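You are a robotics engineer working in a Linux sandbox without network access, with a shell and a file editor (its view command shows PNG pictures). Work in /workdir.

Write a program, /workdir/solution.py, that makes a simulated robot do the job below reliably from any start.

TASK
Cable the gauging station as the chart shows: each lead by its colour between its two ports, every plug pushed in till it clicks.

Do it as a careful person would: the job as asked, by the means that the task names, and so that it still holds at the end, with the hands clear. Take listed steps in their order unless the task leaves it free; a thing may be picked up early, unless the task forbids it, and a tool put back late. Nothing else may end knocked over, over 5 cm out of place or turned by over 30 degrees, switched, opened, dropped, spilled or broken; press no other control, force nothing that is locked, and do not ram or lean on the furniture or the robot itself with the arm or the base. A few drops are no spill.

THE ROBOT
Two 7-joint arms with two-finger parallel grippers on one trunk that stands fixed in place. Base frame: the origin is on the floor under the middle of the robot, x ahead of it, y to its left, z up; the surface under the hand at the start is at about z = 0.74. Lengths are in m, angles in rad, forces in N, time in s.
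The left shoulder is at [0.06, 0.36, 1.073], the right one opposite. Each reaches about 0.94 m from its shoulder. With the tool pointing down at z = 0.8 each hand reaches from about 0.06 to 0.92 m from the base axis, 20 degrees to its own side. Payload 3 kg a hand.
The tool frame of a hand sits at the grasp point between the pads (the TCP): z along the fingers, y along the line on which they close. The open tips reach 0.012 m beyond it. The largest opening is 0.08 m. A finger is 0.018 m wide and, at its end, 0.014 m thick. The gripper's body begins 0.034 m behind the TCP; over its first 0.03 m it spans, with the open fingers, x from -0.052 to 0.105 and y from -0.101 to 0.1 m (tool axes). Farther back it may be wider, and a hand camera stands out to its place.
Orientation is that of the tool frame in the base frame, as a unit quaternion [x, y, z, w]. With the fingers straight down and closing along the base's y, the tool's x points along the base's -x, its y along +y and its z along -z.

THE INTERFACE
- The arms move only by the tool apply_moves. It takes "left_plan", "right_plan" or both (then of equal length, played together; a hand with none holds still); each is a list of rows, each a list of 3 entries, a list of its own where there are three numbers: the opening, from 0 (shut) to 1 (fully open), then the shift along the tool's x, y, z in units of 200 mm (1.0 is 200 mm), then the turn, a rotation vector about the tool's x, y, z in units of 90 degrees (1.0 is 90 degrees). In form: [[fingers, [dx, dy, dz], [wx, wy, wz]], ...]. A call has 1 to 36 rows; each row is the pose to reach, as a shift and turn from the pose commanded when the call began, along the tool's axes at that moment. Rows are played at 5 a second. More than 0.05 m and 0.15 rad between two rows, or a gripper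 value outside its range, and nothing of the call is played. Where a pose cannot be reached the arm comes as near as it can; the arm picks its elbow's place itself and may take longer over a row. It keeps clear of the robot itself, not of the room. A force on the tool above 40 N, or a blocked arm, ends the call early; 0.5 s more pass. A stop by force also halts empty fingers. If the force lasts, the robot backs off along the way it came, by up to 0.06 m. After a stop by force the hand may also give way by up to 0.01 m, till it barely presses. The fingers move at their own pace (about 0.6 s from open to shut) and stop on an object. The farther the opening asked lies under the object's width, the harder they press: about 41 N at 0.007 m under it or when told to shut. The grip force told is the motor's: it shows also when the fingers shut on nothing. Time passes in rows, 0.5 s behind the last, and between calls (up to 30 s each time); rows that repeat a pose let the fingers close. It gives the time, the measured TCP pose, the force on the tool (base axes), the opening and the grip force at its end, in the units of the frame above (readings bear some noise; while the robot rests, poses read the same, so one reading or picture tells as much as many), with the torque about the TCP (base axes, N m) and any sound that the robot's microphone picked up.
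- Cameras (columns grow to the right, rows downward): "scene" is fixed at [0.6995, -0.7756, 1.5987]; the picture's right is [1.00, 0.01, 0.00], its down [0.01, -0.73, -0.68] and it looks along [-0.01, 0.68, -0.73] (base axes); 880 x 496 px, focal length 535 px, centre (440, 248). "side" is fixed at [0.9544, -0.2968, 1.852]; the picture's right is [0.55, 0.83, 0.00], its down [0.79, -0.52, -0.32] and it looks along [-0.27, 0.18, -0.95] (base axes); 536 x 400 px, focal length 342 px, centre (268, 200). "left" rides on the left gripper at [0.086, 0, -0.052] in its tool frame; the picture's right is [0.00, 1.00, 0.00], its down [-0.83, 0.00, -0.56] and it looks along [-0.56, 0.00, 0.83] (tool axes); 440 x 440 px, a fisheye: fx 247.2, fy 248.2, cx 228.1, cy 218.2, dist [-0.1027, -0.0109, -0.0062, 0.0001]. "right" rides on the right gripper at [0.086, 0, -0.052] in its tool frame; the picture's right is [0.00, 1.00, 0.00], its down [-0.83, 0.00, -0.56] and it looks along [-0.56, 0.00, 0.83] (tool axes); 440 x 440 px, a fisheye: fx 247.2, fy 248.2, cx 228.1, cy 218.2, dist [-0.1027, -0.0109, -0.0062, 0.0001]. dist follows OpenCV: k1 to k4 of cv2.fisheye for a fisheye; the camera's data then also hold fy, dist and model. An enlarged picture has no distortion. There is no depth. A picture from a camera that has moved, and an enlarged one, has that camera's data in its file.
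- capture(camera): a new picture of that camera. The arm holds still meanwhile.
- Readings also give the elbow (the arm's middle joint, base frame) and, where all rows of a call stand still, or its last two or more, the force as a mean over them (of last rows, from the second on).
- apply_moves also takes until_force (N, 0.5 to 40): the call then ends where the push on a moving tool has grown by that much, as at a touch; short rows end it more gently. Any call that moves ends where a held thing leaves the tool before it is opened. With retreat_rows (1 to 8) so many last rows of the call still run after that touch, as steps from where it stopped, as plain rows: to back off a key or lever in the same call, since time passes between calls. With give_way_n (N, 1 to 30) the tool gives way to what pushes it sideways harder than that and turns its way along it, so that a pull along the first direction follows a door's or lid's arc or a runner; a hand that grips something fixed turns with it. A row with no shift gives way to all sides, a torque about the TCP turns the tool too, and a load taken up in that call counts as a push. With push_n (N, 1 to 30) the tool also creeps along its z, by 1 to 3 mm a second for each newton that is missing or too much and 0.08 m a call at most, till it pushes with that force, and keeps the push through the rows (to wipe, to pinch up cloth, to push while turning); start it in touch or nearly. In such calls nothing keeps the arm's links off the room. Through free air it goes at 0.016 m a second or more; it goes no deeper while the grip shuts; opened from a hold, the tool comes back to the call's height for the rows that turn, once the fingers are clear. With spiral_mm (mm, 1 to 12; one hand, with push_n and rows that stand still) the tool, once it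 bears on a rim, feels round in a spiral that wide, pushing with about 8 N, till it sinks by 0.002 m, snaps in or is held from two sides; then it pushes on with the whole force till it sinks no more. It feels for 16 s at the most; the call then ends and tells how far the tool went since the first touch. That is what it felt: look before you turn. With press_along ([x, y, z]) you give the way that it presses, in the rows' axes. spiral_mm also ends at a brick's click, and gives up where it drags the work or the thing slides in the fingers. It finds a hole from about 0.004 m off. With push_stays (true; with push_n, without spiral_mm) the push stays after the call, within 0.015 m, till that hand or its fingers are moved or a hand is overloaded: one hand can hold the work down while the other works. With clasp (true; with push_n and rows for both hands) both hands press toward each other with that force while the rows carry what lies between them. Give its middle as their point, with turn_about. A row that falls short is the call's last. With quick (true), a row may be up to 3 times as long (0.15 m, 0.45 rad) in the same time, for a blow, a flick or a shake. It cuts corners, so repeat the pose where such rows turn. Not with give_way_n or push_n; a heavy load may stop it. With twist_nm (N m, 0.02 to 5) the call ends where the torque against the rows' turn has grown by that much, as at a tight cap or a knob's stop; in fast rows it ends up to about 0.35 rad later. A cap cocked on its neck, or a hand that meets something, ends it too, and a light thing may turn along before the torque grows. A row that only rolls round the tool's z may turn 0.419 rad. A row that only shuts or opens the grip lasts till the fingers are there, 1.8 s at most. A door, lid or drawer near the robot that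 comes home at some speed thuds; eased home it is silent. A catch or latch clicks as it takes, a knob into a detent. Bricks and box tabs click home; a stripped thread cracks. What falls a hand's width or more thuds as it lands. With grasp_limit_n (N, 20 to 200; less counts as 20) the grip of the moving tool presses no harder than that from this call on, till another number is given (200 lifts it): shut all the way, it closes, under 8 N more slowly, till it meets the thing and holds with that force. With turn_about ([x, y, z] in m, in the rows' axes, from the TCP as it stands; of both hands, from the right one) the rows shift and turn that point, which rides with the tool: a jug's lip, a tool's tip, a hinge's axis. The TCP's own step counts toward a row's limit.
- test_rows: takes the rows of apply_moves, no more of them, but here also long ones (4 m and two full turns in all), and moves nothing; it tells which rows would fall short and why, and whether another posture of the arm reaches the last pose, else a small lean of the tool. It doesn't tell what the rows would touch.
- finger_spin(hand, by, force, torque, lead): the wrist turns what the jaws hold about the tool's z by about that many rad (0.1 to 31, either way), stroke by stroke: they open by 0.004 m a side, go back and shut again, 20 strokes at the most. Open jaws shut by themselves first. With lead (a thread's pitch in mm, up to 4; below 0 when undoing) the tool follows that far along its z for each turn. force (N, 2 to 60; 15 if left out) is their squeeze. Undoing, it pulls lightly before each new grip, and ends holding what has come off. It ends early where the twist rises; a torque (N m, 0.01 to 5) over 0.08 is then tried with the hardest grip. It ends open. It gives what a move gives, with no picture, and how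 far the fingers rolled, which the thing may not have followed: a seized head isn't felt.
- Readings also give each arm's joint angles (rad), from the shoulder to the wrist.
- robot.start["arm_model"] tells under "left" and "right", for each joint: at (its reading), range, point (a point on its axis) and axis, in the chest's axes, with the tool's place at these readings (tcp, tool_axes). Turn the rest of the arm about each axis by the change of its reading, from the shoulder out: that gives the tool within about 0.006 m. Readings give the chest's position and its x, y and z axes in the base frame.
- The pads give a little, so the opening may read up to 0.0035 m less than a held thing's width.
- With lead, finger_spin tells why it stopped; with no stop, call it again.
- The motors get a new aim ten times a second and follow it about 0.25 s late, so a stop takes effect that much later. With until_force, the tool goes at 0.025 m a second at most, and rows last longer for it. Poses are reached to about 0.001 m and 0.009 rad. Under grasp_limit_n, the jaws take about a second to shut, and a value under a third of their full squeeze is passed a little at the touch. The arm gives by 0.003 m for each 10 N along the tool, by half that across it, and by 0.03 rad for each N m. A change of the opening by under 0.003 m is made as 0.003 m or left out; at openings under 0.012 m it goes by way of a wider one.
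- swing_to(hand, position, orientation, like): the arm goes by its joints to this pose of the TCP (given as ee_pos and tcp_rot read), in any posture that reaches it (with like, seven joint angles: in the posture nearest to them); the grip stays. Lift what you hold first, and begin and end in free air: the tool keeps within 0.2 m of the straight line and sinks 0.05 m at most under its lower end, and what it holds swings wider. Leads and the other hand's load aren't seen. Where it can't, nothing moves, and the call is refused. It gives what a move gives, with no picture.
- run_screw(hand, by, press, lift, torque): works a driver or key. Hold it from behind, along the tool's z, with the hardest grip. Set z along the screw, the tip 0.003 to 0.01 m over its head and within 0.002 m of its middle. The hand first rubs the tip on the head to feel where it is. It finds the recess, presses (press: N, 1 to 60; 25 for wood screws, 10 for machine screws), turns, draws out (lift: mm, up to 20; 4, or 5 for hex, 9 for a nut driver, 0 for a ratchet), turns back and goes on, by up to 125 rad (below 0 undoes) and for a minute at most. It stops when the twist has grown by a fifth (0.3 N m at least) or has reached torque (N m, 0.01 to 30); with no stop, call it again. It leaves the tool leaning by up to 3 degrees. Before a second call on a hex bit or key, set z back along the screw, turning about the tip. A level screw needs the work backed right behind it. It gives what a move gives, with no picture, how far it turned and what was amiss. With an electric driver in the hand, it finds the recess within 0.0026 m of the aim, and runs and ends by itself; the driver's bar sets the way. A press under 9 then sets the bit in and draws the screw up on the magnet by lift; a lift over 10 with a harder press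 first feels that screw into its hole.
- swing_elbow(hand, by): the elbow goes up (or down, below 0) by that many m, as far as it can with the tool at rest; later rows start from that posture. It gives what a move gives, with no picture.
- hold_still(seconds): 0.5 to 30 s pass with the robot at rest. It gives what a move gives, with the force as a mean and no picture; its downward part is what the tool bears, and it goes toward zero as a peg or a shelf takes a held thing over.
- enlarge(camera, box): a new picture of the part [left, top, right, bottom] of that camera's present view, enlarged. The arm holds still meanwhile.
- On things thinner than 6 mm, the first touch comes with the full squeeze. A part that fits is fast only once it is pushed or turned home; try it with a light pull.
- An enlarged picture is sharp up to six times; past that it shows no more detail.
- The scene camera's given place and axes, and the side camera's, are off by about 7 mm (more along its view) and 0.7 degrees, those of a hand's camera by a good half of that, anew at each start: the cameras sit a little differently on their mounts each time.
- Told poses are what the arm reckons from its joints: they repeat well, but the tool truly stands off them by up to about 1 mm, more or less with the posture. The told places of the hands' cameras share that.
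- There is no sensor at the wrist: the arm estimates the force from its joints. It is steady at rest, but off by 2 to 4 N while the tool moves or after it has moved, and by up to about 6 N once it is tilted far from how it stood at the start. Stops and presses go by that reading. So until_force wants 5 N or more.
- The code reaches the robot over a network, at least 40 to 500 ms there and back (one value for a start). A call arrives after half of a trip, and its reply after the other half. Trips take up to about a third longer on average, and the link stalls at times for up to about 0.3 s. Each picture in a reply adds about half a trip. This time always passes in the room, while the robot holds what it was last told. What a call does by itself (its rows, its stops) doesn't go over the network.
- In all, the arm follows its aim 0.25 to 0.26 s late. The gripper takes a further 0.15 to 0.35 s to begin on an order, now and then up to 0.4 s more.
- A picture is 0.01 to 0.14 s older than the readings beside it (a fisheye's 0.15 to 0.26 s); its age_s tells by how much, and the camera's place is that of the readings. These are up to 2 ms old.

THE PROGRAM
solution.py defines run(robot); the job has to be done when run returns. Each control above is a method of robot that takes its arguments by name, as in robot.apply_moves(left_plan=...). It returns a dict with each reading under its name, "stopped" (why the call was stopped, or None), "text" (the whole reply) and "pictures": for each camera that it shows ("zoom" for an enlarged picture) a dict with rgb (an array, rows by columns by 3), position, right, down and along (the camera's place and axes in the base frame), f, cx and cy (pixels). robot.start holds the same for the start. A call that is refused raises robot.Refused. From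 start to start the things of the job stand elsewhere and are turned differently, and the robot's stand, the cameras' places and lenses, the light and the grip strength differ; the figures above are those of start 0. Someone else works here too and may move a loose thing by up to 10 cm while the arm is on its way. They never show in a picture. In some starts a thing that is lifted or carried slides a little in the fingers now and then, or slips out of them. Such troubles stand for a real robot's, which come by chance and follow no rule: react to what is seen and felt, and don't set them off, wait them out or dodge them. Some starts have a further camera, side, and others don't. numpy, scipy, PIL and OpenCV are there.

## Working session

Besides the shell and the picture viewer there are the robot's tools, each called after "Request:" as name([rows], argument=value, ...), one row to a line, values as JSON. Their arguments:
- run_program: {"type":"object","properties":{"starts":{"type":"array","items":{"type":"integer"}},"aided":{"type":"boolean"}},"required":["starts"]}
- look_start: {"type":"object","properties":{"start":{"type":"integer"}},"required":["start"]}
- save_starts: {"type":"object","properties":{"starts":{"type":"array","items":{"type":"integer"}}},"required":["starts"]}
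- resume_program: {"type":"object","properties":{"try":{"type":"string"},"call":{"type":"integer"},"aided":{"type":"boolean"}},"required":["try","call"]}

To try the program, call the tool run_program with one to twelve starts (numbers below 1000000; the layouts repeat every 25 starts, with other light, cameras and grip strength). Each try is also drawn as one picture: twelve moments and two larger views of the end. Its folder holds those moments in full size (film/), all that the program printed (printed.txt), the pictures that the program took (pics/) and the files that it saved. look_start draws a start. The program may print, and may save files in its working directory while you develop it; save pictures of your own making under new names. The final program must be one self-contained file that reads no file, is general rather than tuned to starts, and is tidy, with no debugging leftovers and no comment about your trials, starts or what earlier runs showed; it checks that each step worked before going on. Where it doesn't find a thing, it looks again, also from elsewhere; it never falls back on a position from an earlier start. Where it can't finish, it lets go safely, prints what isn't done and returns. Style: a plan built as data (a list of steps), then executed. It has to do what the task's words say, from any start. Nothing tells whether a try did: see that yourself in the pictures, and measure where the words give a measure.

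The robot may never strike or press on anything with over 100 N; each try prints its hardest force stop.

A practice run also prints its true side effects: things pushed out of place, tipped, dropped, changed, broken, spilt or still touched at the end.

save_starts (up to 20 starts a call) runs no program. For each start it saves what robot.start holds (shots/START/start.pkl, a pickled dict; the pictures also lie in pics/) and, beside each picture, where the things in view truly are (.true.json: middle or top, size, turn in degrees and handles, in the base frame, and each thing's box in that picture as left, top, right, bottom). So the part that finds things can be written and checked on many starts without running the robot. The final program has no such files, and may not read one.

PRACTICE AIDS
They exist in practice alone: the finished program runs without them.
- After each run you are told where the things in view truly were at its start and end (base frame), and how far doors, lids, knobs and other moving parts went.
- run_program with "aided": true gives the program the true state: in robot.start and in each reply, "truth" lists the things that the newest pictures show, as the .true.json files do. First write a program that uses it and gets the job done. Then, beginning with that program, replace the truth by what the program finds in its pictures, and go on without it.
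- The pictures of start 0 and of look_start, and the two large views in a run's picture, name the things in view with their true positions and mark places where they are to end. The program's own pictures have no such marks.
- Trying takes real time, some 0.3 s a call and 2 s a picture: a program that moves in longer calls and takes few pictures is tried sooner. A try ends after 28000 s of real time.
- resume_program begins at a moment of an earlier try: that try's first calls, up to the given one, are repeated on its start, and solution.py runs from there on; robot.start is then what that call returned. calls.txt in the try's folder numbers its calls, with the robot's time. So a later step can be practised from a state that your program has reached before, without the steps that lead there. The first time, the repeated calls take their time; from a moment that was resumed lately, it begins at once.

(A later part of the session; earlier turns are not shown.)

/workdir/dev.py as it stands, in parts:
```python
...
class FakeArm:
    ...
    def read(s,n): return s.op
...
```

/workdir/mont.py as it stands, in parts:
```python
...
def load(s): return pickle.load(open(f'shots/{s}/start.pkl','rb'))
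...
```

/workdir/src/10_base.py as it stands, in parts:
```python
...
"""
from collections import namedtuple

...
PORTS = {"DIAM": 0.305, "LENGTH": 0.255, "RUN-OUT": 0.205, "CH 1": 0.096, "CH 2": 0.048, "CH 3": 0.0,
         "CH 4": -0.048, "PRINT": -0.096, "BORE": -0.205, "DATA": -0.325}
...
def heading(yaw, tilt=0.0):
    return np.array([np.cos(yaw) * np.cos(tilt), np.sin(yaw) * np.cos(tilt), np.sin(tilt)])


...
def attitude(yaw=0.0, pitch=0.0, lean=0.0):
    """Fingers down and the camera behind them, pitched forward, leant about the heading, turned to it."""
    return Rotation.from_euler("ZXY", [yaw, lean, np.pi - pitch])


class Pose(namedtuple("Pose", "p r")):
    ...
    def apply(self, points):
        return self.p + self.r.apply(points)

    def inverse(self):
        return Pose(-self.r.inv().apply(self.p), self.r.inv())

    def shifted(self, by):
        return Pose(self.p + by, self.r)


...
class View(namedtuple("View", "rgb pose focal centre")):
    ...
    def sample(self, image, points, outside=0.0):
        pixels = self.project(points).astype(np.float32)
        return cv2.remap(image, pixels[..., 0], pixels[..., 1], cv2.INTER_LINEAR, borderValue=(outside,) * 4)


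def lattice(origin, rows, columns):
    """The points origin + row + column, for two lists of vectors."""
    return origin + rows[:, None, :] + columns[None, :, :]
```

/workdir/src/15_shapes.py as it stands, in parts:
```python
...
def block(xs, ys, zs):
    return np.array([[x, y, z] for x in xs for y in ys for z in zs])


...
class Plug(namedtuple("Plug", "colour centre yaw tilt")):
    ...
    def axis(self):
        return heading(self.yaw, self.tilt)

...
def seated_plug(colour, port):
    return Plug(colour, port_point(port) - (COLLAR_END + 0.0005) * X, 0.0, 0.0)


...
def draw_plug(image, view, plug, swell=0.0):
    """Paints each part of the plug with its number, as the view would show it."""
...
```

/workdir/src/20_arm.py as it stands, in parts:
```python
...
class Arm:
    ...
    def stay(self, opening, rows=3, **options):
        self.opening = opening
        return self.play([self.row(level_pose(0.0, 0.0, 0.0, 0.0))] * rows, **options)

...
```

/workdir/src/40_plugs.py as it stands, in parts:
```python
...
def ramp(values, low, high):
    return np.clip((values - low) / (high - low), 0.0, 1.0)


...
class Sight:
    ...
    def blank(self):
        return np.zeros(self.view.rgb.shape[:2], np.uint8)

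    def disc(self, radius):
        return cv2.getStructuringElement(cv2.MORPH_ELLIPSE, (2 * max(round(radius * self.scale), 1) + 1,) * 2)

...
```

```bash
cd /workdir && cat src/20_arm.py src/30_station.py
```

```text
# ------------------------------------------------------------------------------------------------ the arms

class Arm:
    """One arm with its hand camera. It keeps its own measure of where the station stands."""

    ROWS = 36

    def __init__(self, robot, hand, on_sound):
        self.robot, self.hand, self.side, self.on_sound = robot, hand, SIDES[hand], on_sound
        self.reading = robot.start
        self.lens = robot.start["pictures"][hand]
        self.station = level_pose(0.0, 0.0, BENCH_HEIGHT, 0.0)
        self.told_mount = self.base_pose.inverse() @ camera_pose(self.lens)
        self.mount_error = level_pose(0.0, 0.0, 0.0, 0.0)
        self.opening = FULL_OPENING
        self.parked = False

    @property
    def base_pose(self):
        return Pose(np.array(self.read("ee_pos")), Rotation.from_quat(self.read("tcp_rot")))

    @property
    def pose(self):
        return self.station.inverse() @ self.base_pose

    @property
    def mount(self):
        return self.told_mount @ self.mount_error

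    def read(self, name):
        return self.reading[f"{self.hand}_{name}"]

    def heard(self, sound):
        return any(line.startswith("heard") and sound in line for line in self.reading["text"].splitlines())

    def play(self, rows, **options):
        """Plays one call. True if nothing stopped it."""
        self.parked = False
        self.reading = self.robot.apply_moves(**{f"{self.hand}_plan": rows}, **options)
        self.on_sound(self)
        return not self.reading["stopped"]

    def row(self, offset):
        turn = offset.r.as_rotvec() / (np.pi / 2)
        return [self.opening / FULL_OPENING, (offset.p / 0.2).tolist(), turn.tolist()]

    def move(self, *goals, step=0.035, opening=None, rest=0, **options):
        """Goes through the poses in straight lines. True if nothing stopped the hand."""
        if opening is not None:
            self.opening = opening
        path, last = [], self.pose
        for goal in goals:
            turn = (last.r.inv() * goal.r).as_rotvec()
            count = int(np.ceil(max(np.linalg.norm(goal.p - last.p) / step, np.linalg.norm(turn) / 0.12, 1)))
            path += [Pose(last.p + (goal.p - last.p) * share, last.r * Rotation.from_rotvec(turn * share))
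                     for share in np.arange(1, count + 1) / count]
            last = goal
        path += [last] * rest
        for first in range(0, len(path), self.ROWS):
            back = self.pose.inverse()
            if not self.play([self.row(back @ pose) for pose in path[first:first + self.ROWS]], **options):
                return False
        return True

    def stay(self, opening, rows=3, **options):
        self.opening = opening
        return self.play([self.row(level_pose(0.0, 0.0, 0.0, 0.0))] * rows, **options)

    def pose_for_camera(self, position, rotation):
        return Pose(position - rotation.apply(self.mount.p), rotation)

    def pose_looking_at(self, target, distance, rotation):
        return self.pose_for_camera(target - distance * (rotation * self.mount.r).apply(Z), rotation)

    def enlarge(self, centre, half):
        """The picture of a square about the camera's axis, given in tangents of the angles of view."""
        corners = np.array(centre) + half * np.array([[-1, -1], [1, -1], [-1, 1], [1, 1]])
        lens = self.lens
        matrix = np.array([[lens["f"], 0, lens["cx"]], [0, lens["fy"], lens["cy"]], [0, 0, 1]])
        pixels = cv2.fisheye.distortPoints(corners[None], matrix, np.array(lens["dist"]))[0]
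        limits = np.tile(lens["rgb"].shape[1::-1], 2)
        box = [pixels[[0, 2], 0].max(), pixels[[0, 1], 1].max(), pixels[[1, 3], 0].min(), pixels[[2, 3], 1].min()]
        box = np.clip(np.round(box), 0, limits).astype(int).tolist()
        return self.robot.enlarge(camera=self.hand, box=box)["pictures"]["zoom"]

    def view_of(self, picture):
        pose = self.station.inverse() @ camera_pose(picture) @ self.mount_error
        return View(picture["rgb"], pose, picture["f"], np.array([picture["cx"], picture["cy"]]))

    def look(self, target, radius):
        """An enlarged view of what lies within the radius of the target."""
        local = (self.pose @ self.mount).inverse().apply(target)
        return self.view_of(self.enlarge(local[:2] / local[2], radius / local[2]))


# --------------------------------------------------------------------------------------- finding the ports

def ring_match(view, centre, half_width, half_height, pitch):
    """How much each point of an upright patch looks like the middle of a port's ring."""
    def span(half):
        return np.arange(-round(half / pitch), round(half / pitch) + 1) * pitch

    margin = RING_RADII[1] + 0.0025
    points = lattice(centre, np.outer(span(half_height + margin), Z), np.outer(span(half_width + margin), Y))
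    patch = view.sample(view.rgb.min(axis=2).astype(np.float32), points)
    radius = np.hypot(*np.meshgrid(span(margin), span(margin)))
    ring = ((radius > RING_RADII[0]) & (radius < RING_RADII[1])).astype(np.float32)
    score = cv2.matchTemplate(patch, cv2.GaussianBlur(ring, (0, 0), 0.0006 / pitch), cv2.TM_CCOEFF_NORMED)
    cut = len(ring) // 2
    return score, points[cut:-cut, cut:-cut]


def spot_rings(view):
    """Places of ring-like marks at the ports' height, with the boxes' fronts taken to face the robot."""
    ahead = view.on_level(np.array(view.rgb.shape[1::-1]) / 2, PORT_HEIGHT)
    rings = []
    for depth in np.arange(-0.15, 0.151, 0.03):
        score, points = ring_match(view, ahead + depth * X, 0.26, 0.03, 0.001)
        peaks = (score > 0.68) & (score == ndimage.maximum_filter(score, 15))
        rings += zip(score[peaks], view.on_level(view.project(points[peaks]), PORT_HEIGHT))
    kept = []
    for _, point in sorted(rings, key=lambda ring: -ring[0]):
        if all(np.linalg.norm(point - other) > 0.015 for other in kept):
            kept.append(point)
    return np.array(kept).reshape(-1, 3)


def match_port_row(rings):
    """The station's pose that puts most ports on the rings, or None if no pose stands out."""
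    ports = np.array([port_point(name) for name in PORTS])
    fits = []
    for first in rings:
        for second in rings:
            along = second - first
            if along[1] < 0.08 or abs(along[0]) > 0.6 * along[1]:
                continue
            turn = Rotation.from_rotvec(np.arctan2(-along[0], along[1]) * Z)
            for port in ports:
                pose = Pose(first - turn.apply(port), turn)
                gaps = np.linalg.norm(pose.apply(ports)[:, None] - rings, axis=2).min(axis=0)
                fits.append((np.maximum(0.0, 1.0 - (gaps / 0.018) ** 2).sum(), pose))
    if not fits:
        return None
    score, best = max(fits, key=lambda fit: fit[0])
    rival = max([other for other, pose in fits if np.linalg.norm(pose.p - best.p) > 0.03], default=0.0)
    return best if score > 4.0 and score > rival + 0.7 else None


def ring_pixel(view, name, reach):
    """Where the view shows the middle of this port's ring, or None."""
    pitch = 0.0004
    score, points = ring_match(view, port_point(name), reach, reach, pitch)
    row, column = np.unravel_index(score.argmax(), score.shape)
    if score.max() < 0.78 or min(row, column) == 0 or max(row, column) == len(score) - 1:
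        return None

    def vertex(before, at, after):
        return pitch * (after - before) / (2 * (2 * at - before - after))

    return view.project(points[row, column] + vertex(*score[row - 1:row + 2, column]) * Z
                        + vertex(*score[row, column - 1:column + 2]) * Y)


def calibrate(arm, pictures, reach):
    """Fits the station's pose and the camera's seat on the hand to the rings in the pictures."""
    sightings = [(picture, port_point(name), pixel) for picture in pictures for name in PORTS
                 for pixel in [ring_pixel(arm.view_of(picture), name, reach)] if pixel is not None]
    if len(sightings) < 2 * len(pictures):
        return False
    spread = np.array([0.005, 0.005, 0.007, 0.007, 0.007, 0.007])

    def misses(values):
        arm.station = level_pose(*values[:4])
        arm.mount_error = Pose(values[4:7], Rotation.from_rotvec(values[7:]))
        errors = [arm.view_of(picture).project(point) - pixel for picture, point, pixel in sightings]
        return np.r_[np.ravel(errors) / 0.5, values[4:] / spread, (values[2] - BENCH_HEIGHT) / 0.002]

    start = np.r_[arm.station.p, arm.station.r.as_rotvec()[2], arm.mount_error.p, arm.mount_error.r.as_rotvec()]
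    fit = least_squares(misses, start, loss="soft_l1", x_scale=0.001, diff_step=None)
    return np.median(np.abs(misses(fit.x))) < 2.0


def find_station(arm):
    """Finds the row of ports from above, then measures it closely from several sides."""
    for forward, sideways in [(0.42, 0.16), (0.42, 0.03), (0.42, 0.3), (0.32, 0.1), (0.52, 0.1), (0.4, -0.1)]:
        arm.station = level_pose(0.0, 0.0, BENCH_HEIGHT, 0.0)
        arm.mount_error = level_pose(0.0, 0.0, 0.0, 0.0)
        camera = np.array([forward, arm.side * sideways, 0.32])
        arm.move(arm.pose_for_camera(camera, attitude(pitch=0.33)), opening=FULL_OPENING, rest=2)
        pictures = [arm.enlarge((0.0, 0.0), 0.55)]
        found = match_port_row(spot_rings(arm.view_of(pictures[0])))
        if found is None:
            continue
        arm.station = arm.station @ found
        if not calibrate(arm, pictures, 0.016):
            continue
        for sideways, distance, yaw, pitch in [(0.15, 0.28, 0.0, -0.1), (0.1, 0.24, -0.6, 0.1), (0.2, 0.24, 0.6, 0.1),
                                               (0.25, 0.19, 0.0, 0.45), (0.05, 0.19, 0.0, 0.1)]:
            target = np.array([0.0, arm.side * sideways, PORT_HEIGHT])
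            arm.move(arm.pose_looking_at(target, distance, attitude(yaw, pitch)), rest=2)
            pictures.append(arm.enlarge((0.0, 0.0), 0.5))
        if calibrate(arm, pictures, 0.012) and calibrate(arm, pictures, 0.003):
            return
    raise Failed("the station's ports were not found")
```

```bash
cd /workdir && cat src/40_plugs.py dev_collect.py dev.py
```

```text
# --------------------------------------------------------------------------------------- finding the plugs

# Hues in the plane of log(red / green) and log(blue / green). The plugs' pins count as yellow.
HUES = {"red": 0.0, "yellow": -1.35, "green": -2.6, "blue": 2.2}
COLOURS = (*HUES, "black")


def ramp(values, low, high):
    return np.clip((values - low) / (high - low), 0.0, 1.0)


def colour_shares(rgb, hidden, blur):
    """For each lead's colour, how surely each pixel has it. Colour and brightness are judged against the bench."""
    image = cv2.GaussianBlur(rgb.astype(np.float32), (0, 0), 0.6)
    logs = np.log(image + 6.0)
    chroma = (logs[..., 0] - logs[..., 1]) + 1j * (logs[..., 2] - logs[..., 1])
    light = image.mean(axis=2)
    pale = (np.abs(chroma) < 0.5) & ~hidden
    level = np.percentile(light[pale], 80) if pale.any() else 255.0
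    bench = pale & (light > 0.42 * level)
    if bench.any():
        chroma = chroma - np.median(chroma.real[bench]) - 1j * np.median(chroma.imag[bench])
    weight = bench.astype(np.float32)
    local = (cv2.blur(light * weight, (blur, blur)) + 0.01 * level) / (cv2.blur(weight, (blur, blur)) + 0.02)
    nearest = np.argmin([np.abs(wrap(np.angle(chroma) - hue)) for hue in HUES.values()], axis=0)
    vivid = ramp(np.abs(chroma), 0.3, 0.65)
    shares = {colour: vivid * (nearest == index) for index, colour in enumerate(HUES)}
    shares["black"] = ramp(light / local, 0.62, 0.38) * ramp(np.abs(chroma), 0.6, 0.4)
    return {colour: (share * ~hidden).astype(np.float32) for colour, share in shares.items()}


class Sight:
    """A view sorted by colour, without what the boxes, the seated plugs and the arm's own fingers cover."""

    def __init__(self, view, arm, seated=(), boxes=BOXES + FITTINGS):
        self.view = view
        cover = self.blank()
        fingers = [arm.pose.apply(part) for part in finger_blocks(arm.read("opening"))]
        for part in boxes + fingers:
            if ((part - view.pose.p) @ view.pose.r.apply(Z)).min() > 0.01:
                fill_hull(cover, view.project(part), 1)
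        for plug in seated:
            draw_plug(cover, view, plug)
        self.scale = view.focal / max(view.pose.p[2], 0.1)
        self.hidden = cv2.dilate(cover, self.disc(0.0012)) > 0
        self.shares = colour_shares(view.rgb, self.hidden, int(0.05 * self.scale))
        self.anything = np.minimum(sum(self.shares.values()), 1.0)

    def blank(self):
        return np.zeros(self.view.rgb.shape[:2], np.uint8)

    def disc(self, radius):
        return cv2.getStructuringElement(cv2.MORPH_ELLIPSE, (2 * max(round(radius * self.scale), 1) + 1,) * 2)

    def shows(self, points):
        return self.view.sample((~self.hidden).astype(np.float32), np.reshape(points, (1, -1, 3)))[0] > 0.5

    def evidence(self, colour):
        """Per pixel, how much it speaks for that colour: from -1 to 1, and little where other things may cover it."""
        share = self.shares[colour]
        return np.where(self.hidden, 0.0, 2 * share - 1 + 0.8 * (self.anything - share)).astype(np.float32)


def patch(along, across, weight):
    points = np.array([(a, side * c) for a in along for c in across for side in (-1, 1)]) / 1000.0
    return np.column_stack([points, np.full(len(points), weight / len(points))])


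# Points about a lying plug, along and across it in mm, and how much the lead's colour or gold counts there.
LEAD_PATTERN = np.vstack([patch(range(-17, 8, 3), (1.5, 5.5), 0.36), patch(range(-38, -19, 3), (1.2,), 0.10),
                          patch((10, 13, 16), (1.5, 5), -0.12), patch(range(-16, 8, 4), (9.5,), -0.10),
                          patch((-31, -28, -25), (6.5,), -0.06)])
PIN_PATTERN = np.vstack([patch((21, 23.5, 26, 28.5), (1, 2.8), 0.18), patch((22, 26, 30), (6.5,), -0.03),
                         patch((14, 17, 33), (1.5,), -0.05)])


def spot_plugs(sight, colour):
    """The plugs of that colour that lie on the bench in this sight, each with its score, best first."""
    view = sight.view
    layers = [(sight.evidence(colour), LEAD_PATTERN), (sight.evidence("yellow"), PIN_PATTERN)]

    def scores(centres, yaw):
        plug = Plug(colour, np.zeros(3), yaw, 0.0)
        return sum(view.sample(layer, lattice(0.0, centres, plug.at(*pattern[:, :2].T))) @ pattern[:, 2]
                   for layer, pattern in layers)

    disc = sight.disc(0.006).astype(np.float32)
    thick = cv2.filter2D(sight.shares[colour], -1, disc / disc.sum()) > 0.66
    stride = max(round(0.0015 * sight.scale), 1)
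    pixels = np.argwhere(thick[::stride, ::stride])[:20000, ::-1] * stride
    if not len(pixels):
        return []
    centres = view.on_level(pixels, AXIS_HEIGHT)
    yaws = np.linspace(-np.pi, np.pi, 60, endpoint=False)
    table = np.array([scores(centres, yaw) for yaw in yaws])
    best, found = table.max(axis=0), []
    while best.max() > 0.42 and len(found) < 6:
        index = best.argmax()

        def unpack(steps):
            return centres[index] + 0.001 * np.r_[steps[:2], 0.0], yaws[table[:, index].argmax()] + 0.04 * steps[2]

        fit = descend(lambda steps: -scores(unpack(steps)[0][None], unpack(steps)[1])[0], 3)
        plug = Plug(colour, *unpack(fit.x), 0.0)
        found.append((-fit.fun, plug))
        offsets = centres - plug.at(-0.005)
        along = offsets @ plug.axis
        best[(np.abs(along) < 0.03) & (np.linalg.norm(offsets - np.outer(along, plug.axis), axis=1) < 0.009)] = 0.0
        best[index] = 0.0
    return sorted(found, key=lambda item: -item[0])


def descend(cost, count):
    simplex = np.vstack([np.zeros(count), np.eye(count)])
    return minimize(cost, simplex[0], method="Nelder-Mead",
                    options={"initial_simplex": simplex, "xatol": 0.05, "fatol": np.inf, "maxfev": 100 * count})


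def plug_scorer(sight, colour):
    """A function that tells how much of the sight a plug explains, in shares of a plug's area."""
    lead, pin = sight.evidence(colour), sight.evidence("yellow")

    def score(plug):
        labels = draw_plug(sight.blank(), sight.view, plug, swell=-0.4 / sight.scale)
        return sum(weight * cv2.mean(layer, mask)[0] * cv2.countNonZero(mask)
                   for weight, layer, mask in [(1.0, lead, cv2.compare(labels, LEAD, cv2.CMP_EQ)),
                                               (2.0, pin, cv2.compare(labels, PIN, cv2.CMP_EQ))])

    return score


def agreement(sight, plug):
    """The shares of the plug's body and of its pin that the sight shows in the right colours."""
    labels = draw_plug(sight.blank(), sight.view, plug) * ~sight.hidden
    return tuple(float(sight.shares[colour][labels == part].sum() / max((labels == part).sum(), 20))
                 for part, colour in [(LEAD, plug.colour), (PIN, "yellow")])


def fit_plug(sights, vary, starts, stiffness):
    """The plug vary(steps) that explains the sights best. The stiffness holds each step back."""
    first = vary(np.zeros(len(stiffness)))
    scorers = [(plug_scorer(sight, first.colour), max(np.count_nonzero(draw_plug(sight.blank(), sight.view, first)), 1))
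               for sight in sights]

    def cost(steps):
        plug = vary(steps)
        return stiffness @ steps ** 2 - sum(score(plug) / area for score, area in scorers)

    steps = min(np.array(starts, float), key=cost)
    for _ in range(2):
        steps = steps + descend(lambda more: cost(steps + more), len(steps)).x
    return vary(steps)


import pickle
def run(robot):
    log=[]
    orig=Arm.enlarge
    def enl(self,c,h):
        p=orig(self,c,h); q=dict(p); q['rgb']=cv2.imencode('.png',p['rgb'])[1]
        log.append((self.hand,q,self.base_pose.p,self.base_pose.r.as_quat())); return p
    Arm.enlarge=enl
    arms={h:Arm(robot,h,lambda a:None) for h in SIDES}
    def park(a): a.move(a.station.inverse()@Pose(np.array([0.42,a.side*0.5,1.08]),attitude()))
    park(arms['right']); cal={}
    try:
      for h,a in arms.items():
        find_station(a)
        cal[h]=(a.station.p,a.station.r.as_rotvec(),a.mount_error.p,a.mount_error.r.as_rotvec(),len(log))
        a.move(a.pose_for_camera(np.array([-0.2,a.side*0.13,0.34]),attitude(pitch=-0.26)),rest=2)
        a.enlarge((0,-0.2),0.6)
        for x,y in [(-0.08,0.13),(-0.19,0.12)]:
            t=np.array([x,a.side*y,0])
            a.move(a.pose_for_camera(t+[0,0,0.25],attitude(pitch=-0.3)),rest=2); a.look(t,0.1)
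        if h=='right':
            t=np.array([0.2,-0.3,0.14])
            a.move(a.pose_looking_at(t,0.45,attitude(-0.1,0.55)),rest=2); a.look(t,0.26)
        park(a)
    finally:
      pickle.dump((log,cal),open('log.pkl','wb'))
import pickle,glob,json,sys,importlib,types
import numpy as np,cv2
exec(''.join(open(f).read() for f in sorted(glob.glob('/workdir/src/*.py'))))
np.set_printoptions(precision=4,suppress=True,linewidth=160)
def grid(ims,cols,size=None):
    ims=[cv2.resize(i,size,interpolation=cv2.INTER_AREA) if size else i for i in ims]
    while len(ims)%cols: ims.append(np.zeros_like(ims[0]))
    return np.vstack([np.hstack(ims[i:i+cols]) for i in range(0,len(ims),cols)])
def save(im,name='a'): cv2.imwrite(f'/workdir/v/{name}.png',im[:,:,::-1] if im.ndim==3 else im)
def collected(d):
    log,cal=pickle.load(open(d+'/log.pkl','rb')); out={}
    for h,q,p,r in log:
        if h not in cal: continue
        c=cal[h]; st=Pose(c[0],Rotation.from_rotvec(c[1])); me=Pose(c[2],Rotation.from_rotvec(c[3]))
        out.setdefault(h,[]).append(View(cv2.imdecode(q['rgb'],1),st.inverse()@camera_pose(q)@me,q['f'],np.array([q['cx'],q['cy']])))
    return out,cal
def stat(d):
    V,cal=collected(d)
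    for h in cal:
        c=cal[h]; e={}
        for v in V[h][:c[4] if h=='left' else c[4]-len(V['left'])]:
            for n in PORTS:
                px=ring_pixel(v,n,0.004)
                if px is not None: e.setdefault(n,[]).append((px-v.project(port_point(n)))/v.focal*np.linalg.norm(v.pose.p-port_point(n))*1000)
        al=np.vstack(list(e.values()))
        print(d[-7:],h[0],len(V[h]),c[0],round(np.degrees(c[1][2]),1),np.round(c[2]*1000,1),len(al),np.round(al.std(0),2),'worst port',round(max(np.abs(np.mean(x,0)).max() for x in e.values()),2))
class FakeArm:
    def __init__(s,pose,op): s.pose,s.op=pose,op
    def read(s,n): return s.op
def overlay(sight,plugs=()):
    cols={'red':(255,0,0),'yellow':(255,255,0),'green':(0,255,0),'blue':(0,0,255),'black':(0,0,0)}
    im=np.full(sight.view.rgb.shape,200.0)
    for c,s in sight.shares.items(): im=im*(1-s[...,None])+s[...,None]*np.array(cols[c])
    im[sight.hidden]=(120,100,140)
    im=im.astype(np.uint8); raw=sight.view.rgb.copy()
    for p in plugs:
        lab=draw_plug(sight.blank(),sight.view,p)
        e=cv2.morphologyEx(lab,cv2.MORPH_GRADIENT,np.ones((2,2),np.uint8))>0
        raw[e]=(255,0,255)
    return raw,im
def truth(s):
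    th={}
    for f in glob.glob(f'/workdir/shots/{s%25}/pics/*.true.json'):
        for t in json.load(open(f))['things']:
            if 'plug' in t['name']: th[(t['name'],tuple(t['centre']))]=t
    return list(th.values())
```

View /workdir/start0/pics/000_scene.png

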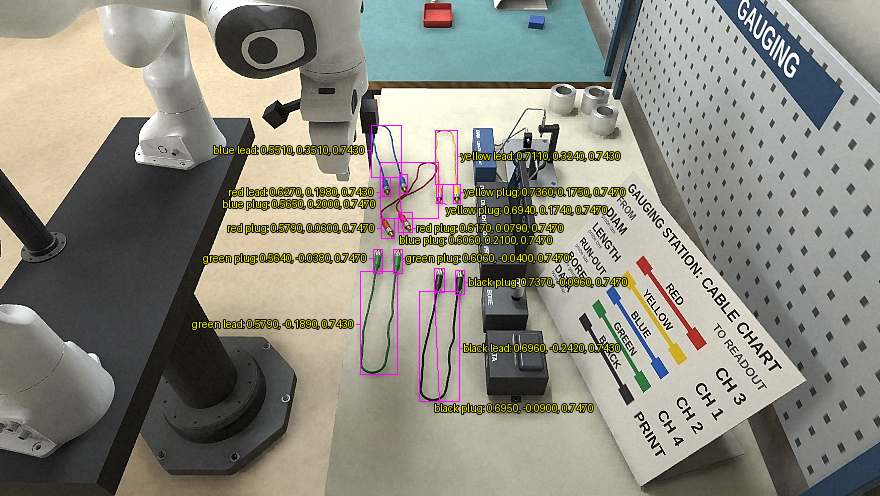

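```bash
cd /workdir && ls runs runs/008_start0 shots/3 shots/3/pics && cat runs/008_start0/printed.txt | head -30 && python -c "
import json
d=json.load(open('shots/3/pics/000_scene.true.json'))
for t in d['things']: print(t)
" | cut -c1-260 | head -50
```

```text
runs:
003_start0
004_start0
005_start0
006_start0
007_start0
008_start0
008_start1
008_start2

runs/008_start0:
calls.txt
film
film.png
log.pkl
pics
printed.txt
solution.py

shots/3:
pics
start.pkl

shots/3/pics:
000_left.json
000_left.png
000_left.true.json
000_right.json
000_right.png
000_right.true.json
000_scene.json
000_scene.png
000_scene.true.json
000_side.json
000_side.png
000_side.true.json
{'name': 'red lead', 'centre': [0.632, 0.209, 0.747], 'corners': [[0.605, 0.309, 0.742], [0.624, 0.084, 0.747], [0.662, 0.101, 0.747], [0.638, 0.314, 0.745]], 'top_z': 0.753, 'box': [334, 243, 361, 275]}
{'name': 'red plug', 'centre': [0.637, 0.056, 0.747], 'size': [0.015, 0.015, 0.062], 'yaw': 22.0, 'tilt': 90, 'foot_top_z': [0.74, 0.755], 'box': [342, 273, 369, 293]}
{'name': 'red plug', 'centre': [0.675, 0.074, 0.747], 'size': [0.015, 0.015, 0.062], 'yaw': 21.0, 'tilt': 90, 'foot_top_z': [0.74, 0.755], 'box': [359, 261, 386, 281]}
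{'name': 'yellow lead', 'centre': [0.746, 0.361, 0.744], 'corners': [[0.714, 0.25, 0.747], [0.754, 0.237, 0.747], [0.775, 0.455, 0.742], [0.73, 0.463, 0.742]], 'top_z': 0.747, 'box': [335, 151, 384, 208]}
{'name': 'yellow plug', 'centre': [0.704, 0.222, 0.747], 'size': [0.015, 0.015, 0.062], 'yaw': -21.0, 'tilt': 90, 'foot_top_z': [0.74, 0.755], 'box': [358, 208, 366, 230]}
{'name': 'yellow plug', 'centre': [0.744, 0.209, 0.747], 'size': [0.015, 0.015, 0.062], 'yaw': -23.0, 'tilt': 90, 'foot_top_z': [0.74, 0.755], 'box': [379, 207, 387, 229]}
{'name': 'blue lead', 'centre': [0.664, 0.278, 0.743], 'corners': [[0.587, 0.184, 0.747], [0.624, 0.164, 0.747], [0.728, 0.357, 0.742], [0.698, 0.378, 0.742]], 'top_z': 0.747, 'box': [341, 177, 355, 223]}
{'name': 'blue plug', 'centre': [0.573, 0.158, 0.747], 'size': [0.015, 0.015, 0.062], 'yaw': -33.0, 'tilt': 90, 'foot_top_z': [0.74, 0.755], 'box': [298, 254, 306, 270]}
{'name': 'blue plug', 'centre': [0.609, 0.138, 0.747], 'size': [0.015, 0.015, 0.062], 'yaw': -37.0, 'tilt': 90, 'foot_top_z': [0.74, 0.755]}
{'name': 'green lead', 'centre': [0.585, -0.231, 0.743], 'corners': [[0.557, -0.333, 0.742], [0.591, -0.335, 0.742], [0.622, -0.115, 0.747], [0.58, -0.11, 0.747]], 'top_z': 0.747, 'box': [353, 355, 417, 492]}
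{'name': 'green plug', 'centre': [0.584, -0.08, 0.747], 'size': [0.015, 0.015, 0.062], 'yaw': -10.0, 'tilt': 90, 'foot_top_z': [0.74, 0.755], 'box': [344, 331, 357, 362]}
{'name': 'green plug', 'centre': [0.626, -0.085, 0.747], 'size': [0.015, 0.015, 0.062], 'yaw': -10.0, 'tilt': 90, 'foot_top_z': [0.74, 0.755], 'box': [370, 326, 383, 357]}
{'name': 'black lead', 'centre': [0.75, -0.164, 0.743], 'corners': [[0.714, -0.06, 0.747], [0.739, -0.268, 0.742], [0.771, -0.267, 0.742], [0.75, -0.038, 0.747]], 'top_z': 0.747, 'box': [421, 298, 511, 409]}
{'name': 'black plug', 'centre': [0.698, -0.034, 0.747], 'size': [0.015, 0.015, 0.062], 'yaw': 29.0, 'tilt': 90, 'foot_top_z': [0.74, 0.755], 'box': [391, 297, 422, 316]}
{'name': 'black plug', 'centre': [0.734, -0.012, 0.747], 'size': [0.015, 0.015, 0.062], 'yaw': 29.0, 'tilt': 90, 'foot_top_z': [0.74, 0.755], 'box': [406, 283, 436, 301]}
```

```bash
cd /workdir && cat > src/50_grips.py <<'EOF'
# ---------------------------------------------------------------------------------------- choosing a grip

# Points on the gripper's body, its camera and the wrist, in the tool frame.
HAND = np.vstack([block((-x, 0.0, x), np.linspace(-0.1, 0.1, 41), [z])
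                  for x, z in [(0.018, -0.0375), (0.022, -0.05), (0.026, -0.064), (0.031, -0.1)]]
                 + [block((-0.052, -0.041, -0.031), (-0.018, 0.0, 0.018), (-0.085, -0.048)),
                    block((0.079, 0.098, 0.117), (-0.013, 0.0, 0.013), (-0.081, -0.043)),
                    lattice(0.0, np.outer((-0.11, -0.15, -0.19), Z),
                            0.05 * np.array([heading(angle) for angle in np.arange(16) * np.pi / 8])).reshape(-1, 3)])


def finger_points(opening):
    """Points along the edges of both fingers, in the tool frame."""
    return np.vstack([part[:4] + share * (part[4:] - part[:4])
                      for part in finger_blocks(opening) for share in (0.0, 0.33, 0.67, 1.0)])


def gap_to_blocks(points, blocks):
    blocks = np.array(blocks)
    beyond = np.maximum(blocks.min(axis=1) - points[:, None], points[:, None] - blocks.max(axis=1))
    return (np.linalg.norm(np.maximum(beyond, 0.0), axis=2) + np.minimum(beyond.max(axis=2), 0.0)).min()


def gap_to_plug(points, plug):
    """The least distance from the points to the plug's surface."""
    ends = np.array([end for section in SECTIONS for end in section[1:]])
    spine = np.arange(TAIL, TIP, 0.002)
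    radii = np.interp(spine, *ends.T)
    return (np.linalg.norm(points[:, None] - plug.at(spine), axis=2) - radii).min()


def hand_fits(pose, opening, ports):
    """Whether the hand keeps clear of the station, of the plugs in these ports and, but for its fingers, of the bench."""
    body, fingers = pose.apply(HAND), pose.apply(finger_points(opening))
    plugs = [block((-0.058, 0.0), PORTS[port] + np.array([-0.009, 0.009]), (0.0, 0.043)) for port in ports]
    return body[:, 2].min() > 0.018 and gap_to_blocks(np.vstack([body, fingers]), BOXES + FITTINGS + plugs) > 0.002


class Grip(namedtuple("Grip", "along lean pitch opening gap")):
    """Where the fingers take a plug, how the hand is tilted, how far it opens and how high its tips stay."""

    def pose(self, plug):
        turn = attitude(plug.yaw, self.pitch + plug.tilt, self.lean)
        up = attitude(plug.yaw, plug.tilt, self.lean).apply(-Z)
        point = plug.at(self.along)
        tips = block((-FINGER_HALF_WIDTH, FINGER_HALF_WIDTH), np.array([-1, 1]) * (self.opening / 2 + FINGER_THICKNESS),
                     [FINGER_END])
        lowest = point[2] + turn.apply(tips)[:, 2].min()
        return Pose(point + max((self.gap - lowest) / up[2], 0.005) * up, turn)

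    def depth(self, plug):
        """How far the fingers' ends reach past the plug's axis."""
        return FINGER_END / np.cos(self.pitch) - np.linalg.norm(self.pose(plug).p - plug.at(self.along))


def pose_at_port(pose, plug, port, lean=0.0):
    """The hand's pose that seats the plug, which it holds as it does at the given pose."""
    def frame(plug, lean):
        return Pose(plug.centre, Rotation.from_euler("ZYX", [plug.yaw, -plug.tilt, lean]))

    down = frame(plug, 0.0).r.inv().apply(pose.r.apply(Z))
    return frame(seated_plug(plug.colour, port), lean) @ frame(plug, np.arctan2(down[1], -down[2])).inverse() @ pose


def port_lean(arm, pose, plug, port, taken):
    """The least lean of the hand with which this arm can seat the plug, or None."""
    for lean in np.radians([0, 5, 10, 14]) * -arm.side:
        goal = pose_at_port(pose, plug, port, lean)
        if arm.reaches(goal.shifted(0.005 * X)) and hand_fits(goal, 0.026, taken):
            return lean
    return None


class Clutter:
    """What lies on and beside a plug, by the millimetre along and across it."""

    ALONG, ACROSS = np.arange(-40, 41) / 1000.0, np.arange(-34, 35) / 1000.0

    def __init__(self, sight, plug):
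        own = draw_plug(sight.blank(), sight.view, plug, swell=0.0015) > 0
        body = draw_plug(sight.blank(), sight.view, plug, swell=-0.0015) == LEAD
        shares = dict(sight.shares, black=cv2.morphologyEx(sight.shares["black"], cv2.MORPH_OPEN, sight.disc(0.0015)))
        foreign = sum(share for colour, share in shares.items() if colour != plug.colour)
        points = plug.at(*np.meshgrid(self.ALONG, self.ACROSS, indexing="ij"))
        self.beside = sight.view.sample(np.minimum(sum(shares.values()), 1.0) * ~own, points)
        self.upon = sight.view.sample(np.minimum(foreign, 1.0) * body, points)

    def at(self, along, opening):
        """In cord's widths: what lies under or between the fingers, and what crosses the plug there."""
        rows = np.abs(self.ALONG - along) <= FINGER_HALF_WIDTH + 0.001
        beside = self.beside[rows]
        near = [beside[:, (side * self.ACROSS > 0.008) & (side * self.ACROSS < 0.0135)].sum() / 22 for side in (-1, 1)]
        return (beside[:, np.abs(self.ACROSS) <= opening / 2 + FINGER_THICKNESS].sum() / 90,
                min(max(min(near), self.upon[rows].sum() / 45), 1.0))


def rank_grips(plug, clutter):
    """All ways to take the plug, each with its cost, best first."""
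    away = np.sign(np.sin(plug.yaw)) or 1.0
    ranked = []
    for lean, pitch, opening in product(np.radians([0, 5, 8, 10, 12, 14, 16]) * -away, np.radians([0, 8, 15]), (0.026, 0.020)):
        for gap in (0.0, 0.0015, 0.0048):
            grip = Grip(-0.005, lean, pitch, opening, gap)
            depth = grip.depth(plug)
            if depth < 0.0003:
                continue
            cost = 2.0 * ramp(depth, 0.005, 0.0) ** 2 + abs(lean) + pitch + 0.2 * (opening < 0.026) + 0.2 * (gap == 0.0)
            for along in np.arange(-14, 6, 3) / 1000.0:
                beside, crossing = clutter.at(along, opening)
                ranked.append((cost + 30 * abs(along + 0.005) + (0.3 if gap > 0.004 else 2.0) * min(beside, 1.5) + 2.5 * crossing,
                               grip._replace(along=along)))
    return sorted(ranked, key=lambda item: item[0])


def choose_grip(arm, plug, ranked, others, taken, port=None):
    """The best of the ranked grips that this arm can make, and then seat the plug with; None if there is none."""
    near = [other for other in others if 0.005 < np.linalg.norm(other.centre - plug.centre) < 0.08]
    seats = {}
    for cost, grip in ranked:
        pose = grip.pose(plug)
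        key = (grip.along, grip.pitch)
        if port and key not in seats:
            seats[key] = port_lean(arm, pose, plug, port, taken)
        if port and seats[key] is None or not arm.reaches(pose):
            continue
        fingers = pose.apply(finger_points(grip.opening))
        if all(gap_to_plug(fingers, other) > 0.001 for other in near) and hand_fits(pose, grip.opening, taken):
            return cost, grip
    return None


EOF
sed -i 's/^from collections import namedtuple/from collections import namedtuple\nfrom itertools import product/' src/10_base.py
python - <<'EOF'
import re
p='/workdir/src/20_arm.py'
s=open(p).read()
s=s.replace('''    def play(self, rows''','''    def reaches(self, pose):
        """Whether the arm is long enough for this pose and its wrist can turn to it."""
        pose = self.station @ pose
        down, back = pose.r.apply(Z), pose.r.apply(X)
        wrist = pose.p - 0.207 * down - (np.array(self.robot.start["chest position"]) + [0.06, self.side * 0.36, 0.0])
        span = np.hypot(wrist @ down, np.linalg.norm(np.cross(wrist, down)) - 0.088)
        return span < 0.70 and -3.0 < self.side * np.arctan2(-back[1], -back[0]) < 1.4

    def play(self, rows''')
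open(p,'w').write(s)
EOF
python - <<'EOF'
import sys; sys.path.insert(0,'/workdir')
from dev import *
st=pickle.load(open('/workdir/shots/3/start.pkl','rb'))
print([k for k in st if k!='pictures'])
print(st['arm_model']['left'] if 'arm_model' in st else None)
print(attitude(0,0,0.2).apply(Z), attitude(np.pi/2,0,0.2).apply(Z), attitude(0,0.2,0).apply(Z))
for s in range(25):
    st=pickle.load(open(f'/workdir/shots/{s}/start.pkl','rb'))
    print(s,np.array(st['chest position']),np.array(st['chest axes'])[0],end=' | ')
EOF
```

```text
['stopped', 'text', 'clock', 'left_ee_pos', 'left_tcp_rot', 'left_contact_force', 'left_torque', 'left_opening', 'left_grip_force', 'left_joint angles', 'left_elbow', 'right_ee_pos', 'right_tcp_rot', 'right_contact_force', 'right_torque', 'right_opening', 'right_grip_force', 'right_joint angles', 'right_elbow', 'chest position', 'chest axes', 'arm_model']
{'at': [0.11222, -0.42167, 0.15376, 2.40995, 0.06912, 1.15139, 0.22724], 'range': [[-2.86234, 2.86234], [-1.72788, 1.72788], [-2.86234, 2.86234], [0.10472, 3.03687], [-2.86234, 2.86234], [-0.57596, 3.12414], [-3.64774, 2.07694]], 'point': [[0.06, 0.36, 0.0], [0.06, 0.36, 0.0], [-0.0685, 0.3745, 0.2883], [0.004, 0.3536, 0.3217], [0.3772, 0.2625, 0.2399], [0.3772, 0.2625, 0.2399], [0.4628, 0.2429, 0.1328]], 'axis': [[0.0, 0.0, -1.0], [0.1121, 0.9937, 0.0], [0.4068, -0.0459, -0.9124], [0.2496, 0.9663, 0.0627], [-0.8898, 0.2033, 0.4086], [0.2226, 0.9749, -0.0003], [0.0016, -0.0001, 1.0]], 'slides': [False, False, False, False, False, False, False], 'tcp': [0.4626, 0.2429, 0.0328], 'tool_axes': [[-1.0, -0.0027, 0.0016], [-0.0027, 1.0, 0.0001], [-0.0016, 0.0001, -1.0]]}
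[ 0.      0.1987 -0.9801] [-0.1987  0.     -0.9801] [ 0.1987  0.     -0.9801]
0 [-0.0001 -0.0001  1.0729] [1. 0. 0.] | 1 [-0.0001 -0.0001  1.0731] [1.     0.0004 0.    ] | 2 [-0.      0.      1.0729] [1.     0.0004 0.    ] | 3 [-0.    -0.     1.073] [1.     0.0004 0.    ] | 4 [ 0.     -0.0002  1.0729] [1. 0. 0.] | 5 [-0.0002 -0.0001  1.0728] [1.     0.0004 0.    ] | 6 [0.     0.     1.0731] [1.     0.0004 0.    ] | 7 [-0.    -0.     1.073] [1. 0. 0.] | 8 [-0.      0.0001  1.073 ] [1.     0.0004 0.    ] | 9 [ 0.0001 -0.0001  1.0731] [1. 0. 0.] | 10 [-0.0001  0.0001  1.073 ] [1.     0.0004 0.    ] | 11 [-0.0001 -0.      1.073 ] [1.     0.0004 0.    ] | 12 [ 0.     -0.0001  1.0729] [1.     0.0004 0.    ] | 13 [-0.    -0.     1.073] [1. 0. 0.] | 14 [-0.      0.0001  1.0729] [1.     0.0004 0.    ] | 15 [-0.0002  0.      1.0729] [1. 0. 0.] | 16 [ 0.0001 -0.0001  1.073 ] [1.     0.0004 0.    ] | 17 [-0.      0.0001  1.0729] [1.     0.0004 0.    ] | 18 [-0.0002  0.0001  1.0731] [1. 0. 0.] | 19 [ 0.     -0.0001  1.0729] [1. 0. 0.] | 20 [-0.0001  0.0001  1.073 ] [1.     0.0004 0.    ] | 21 [ 0.0001 -0.      1.0729] [1.     0.0004 0.    ] | 22 [-0.0001  0.      1.0729] [1.     0.0004 0.    ] | 23 [-0.      0.0001  1.073 ] [1.     0.0004 0.    ] | 24 [-0.0001 -0.0001  1.0728] [1. 0. 0.] | 
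```

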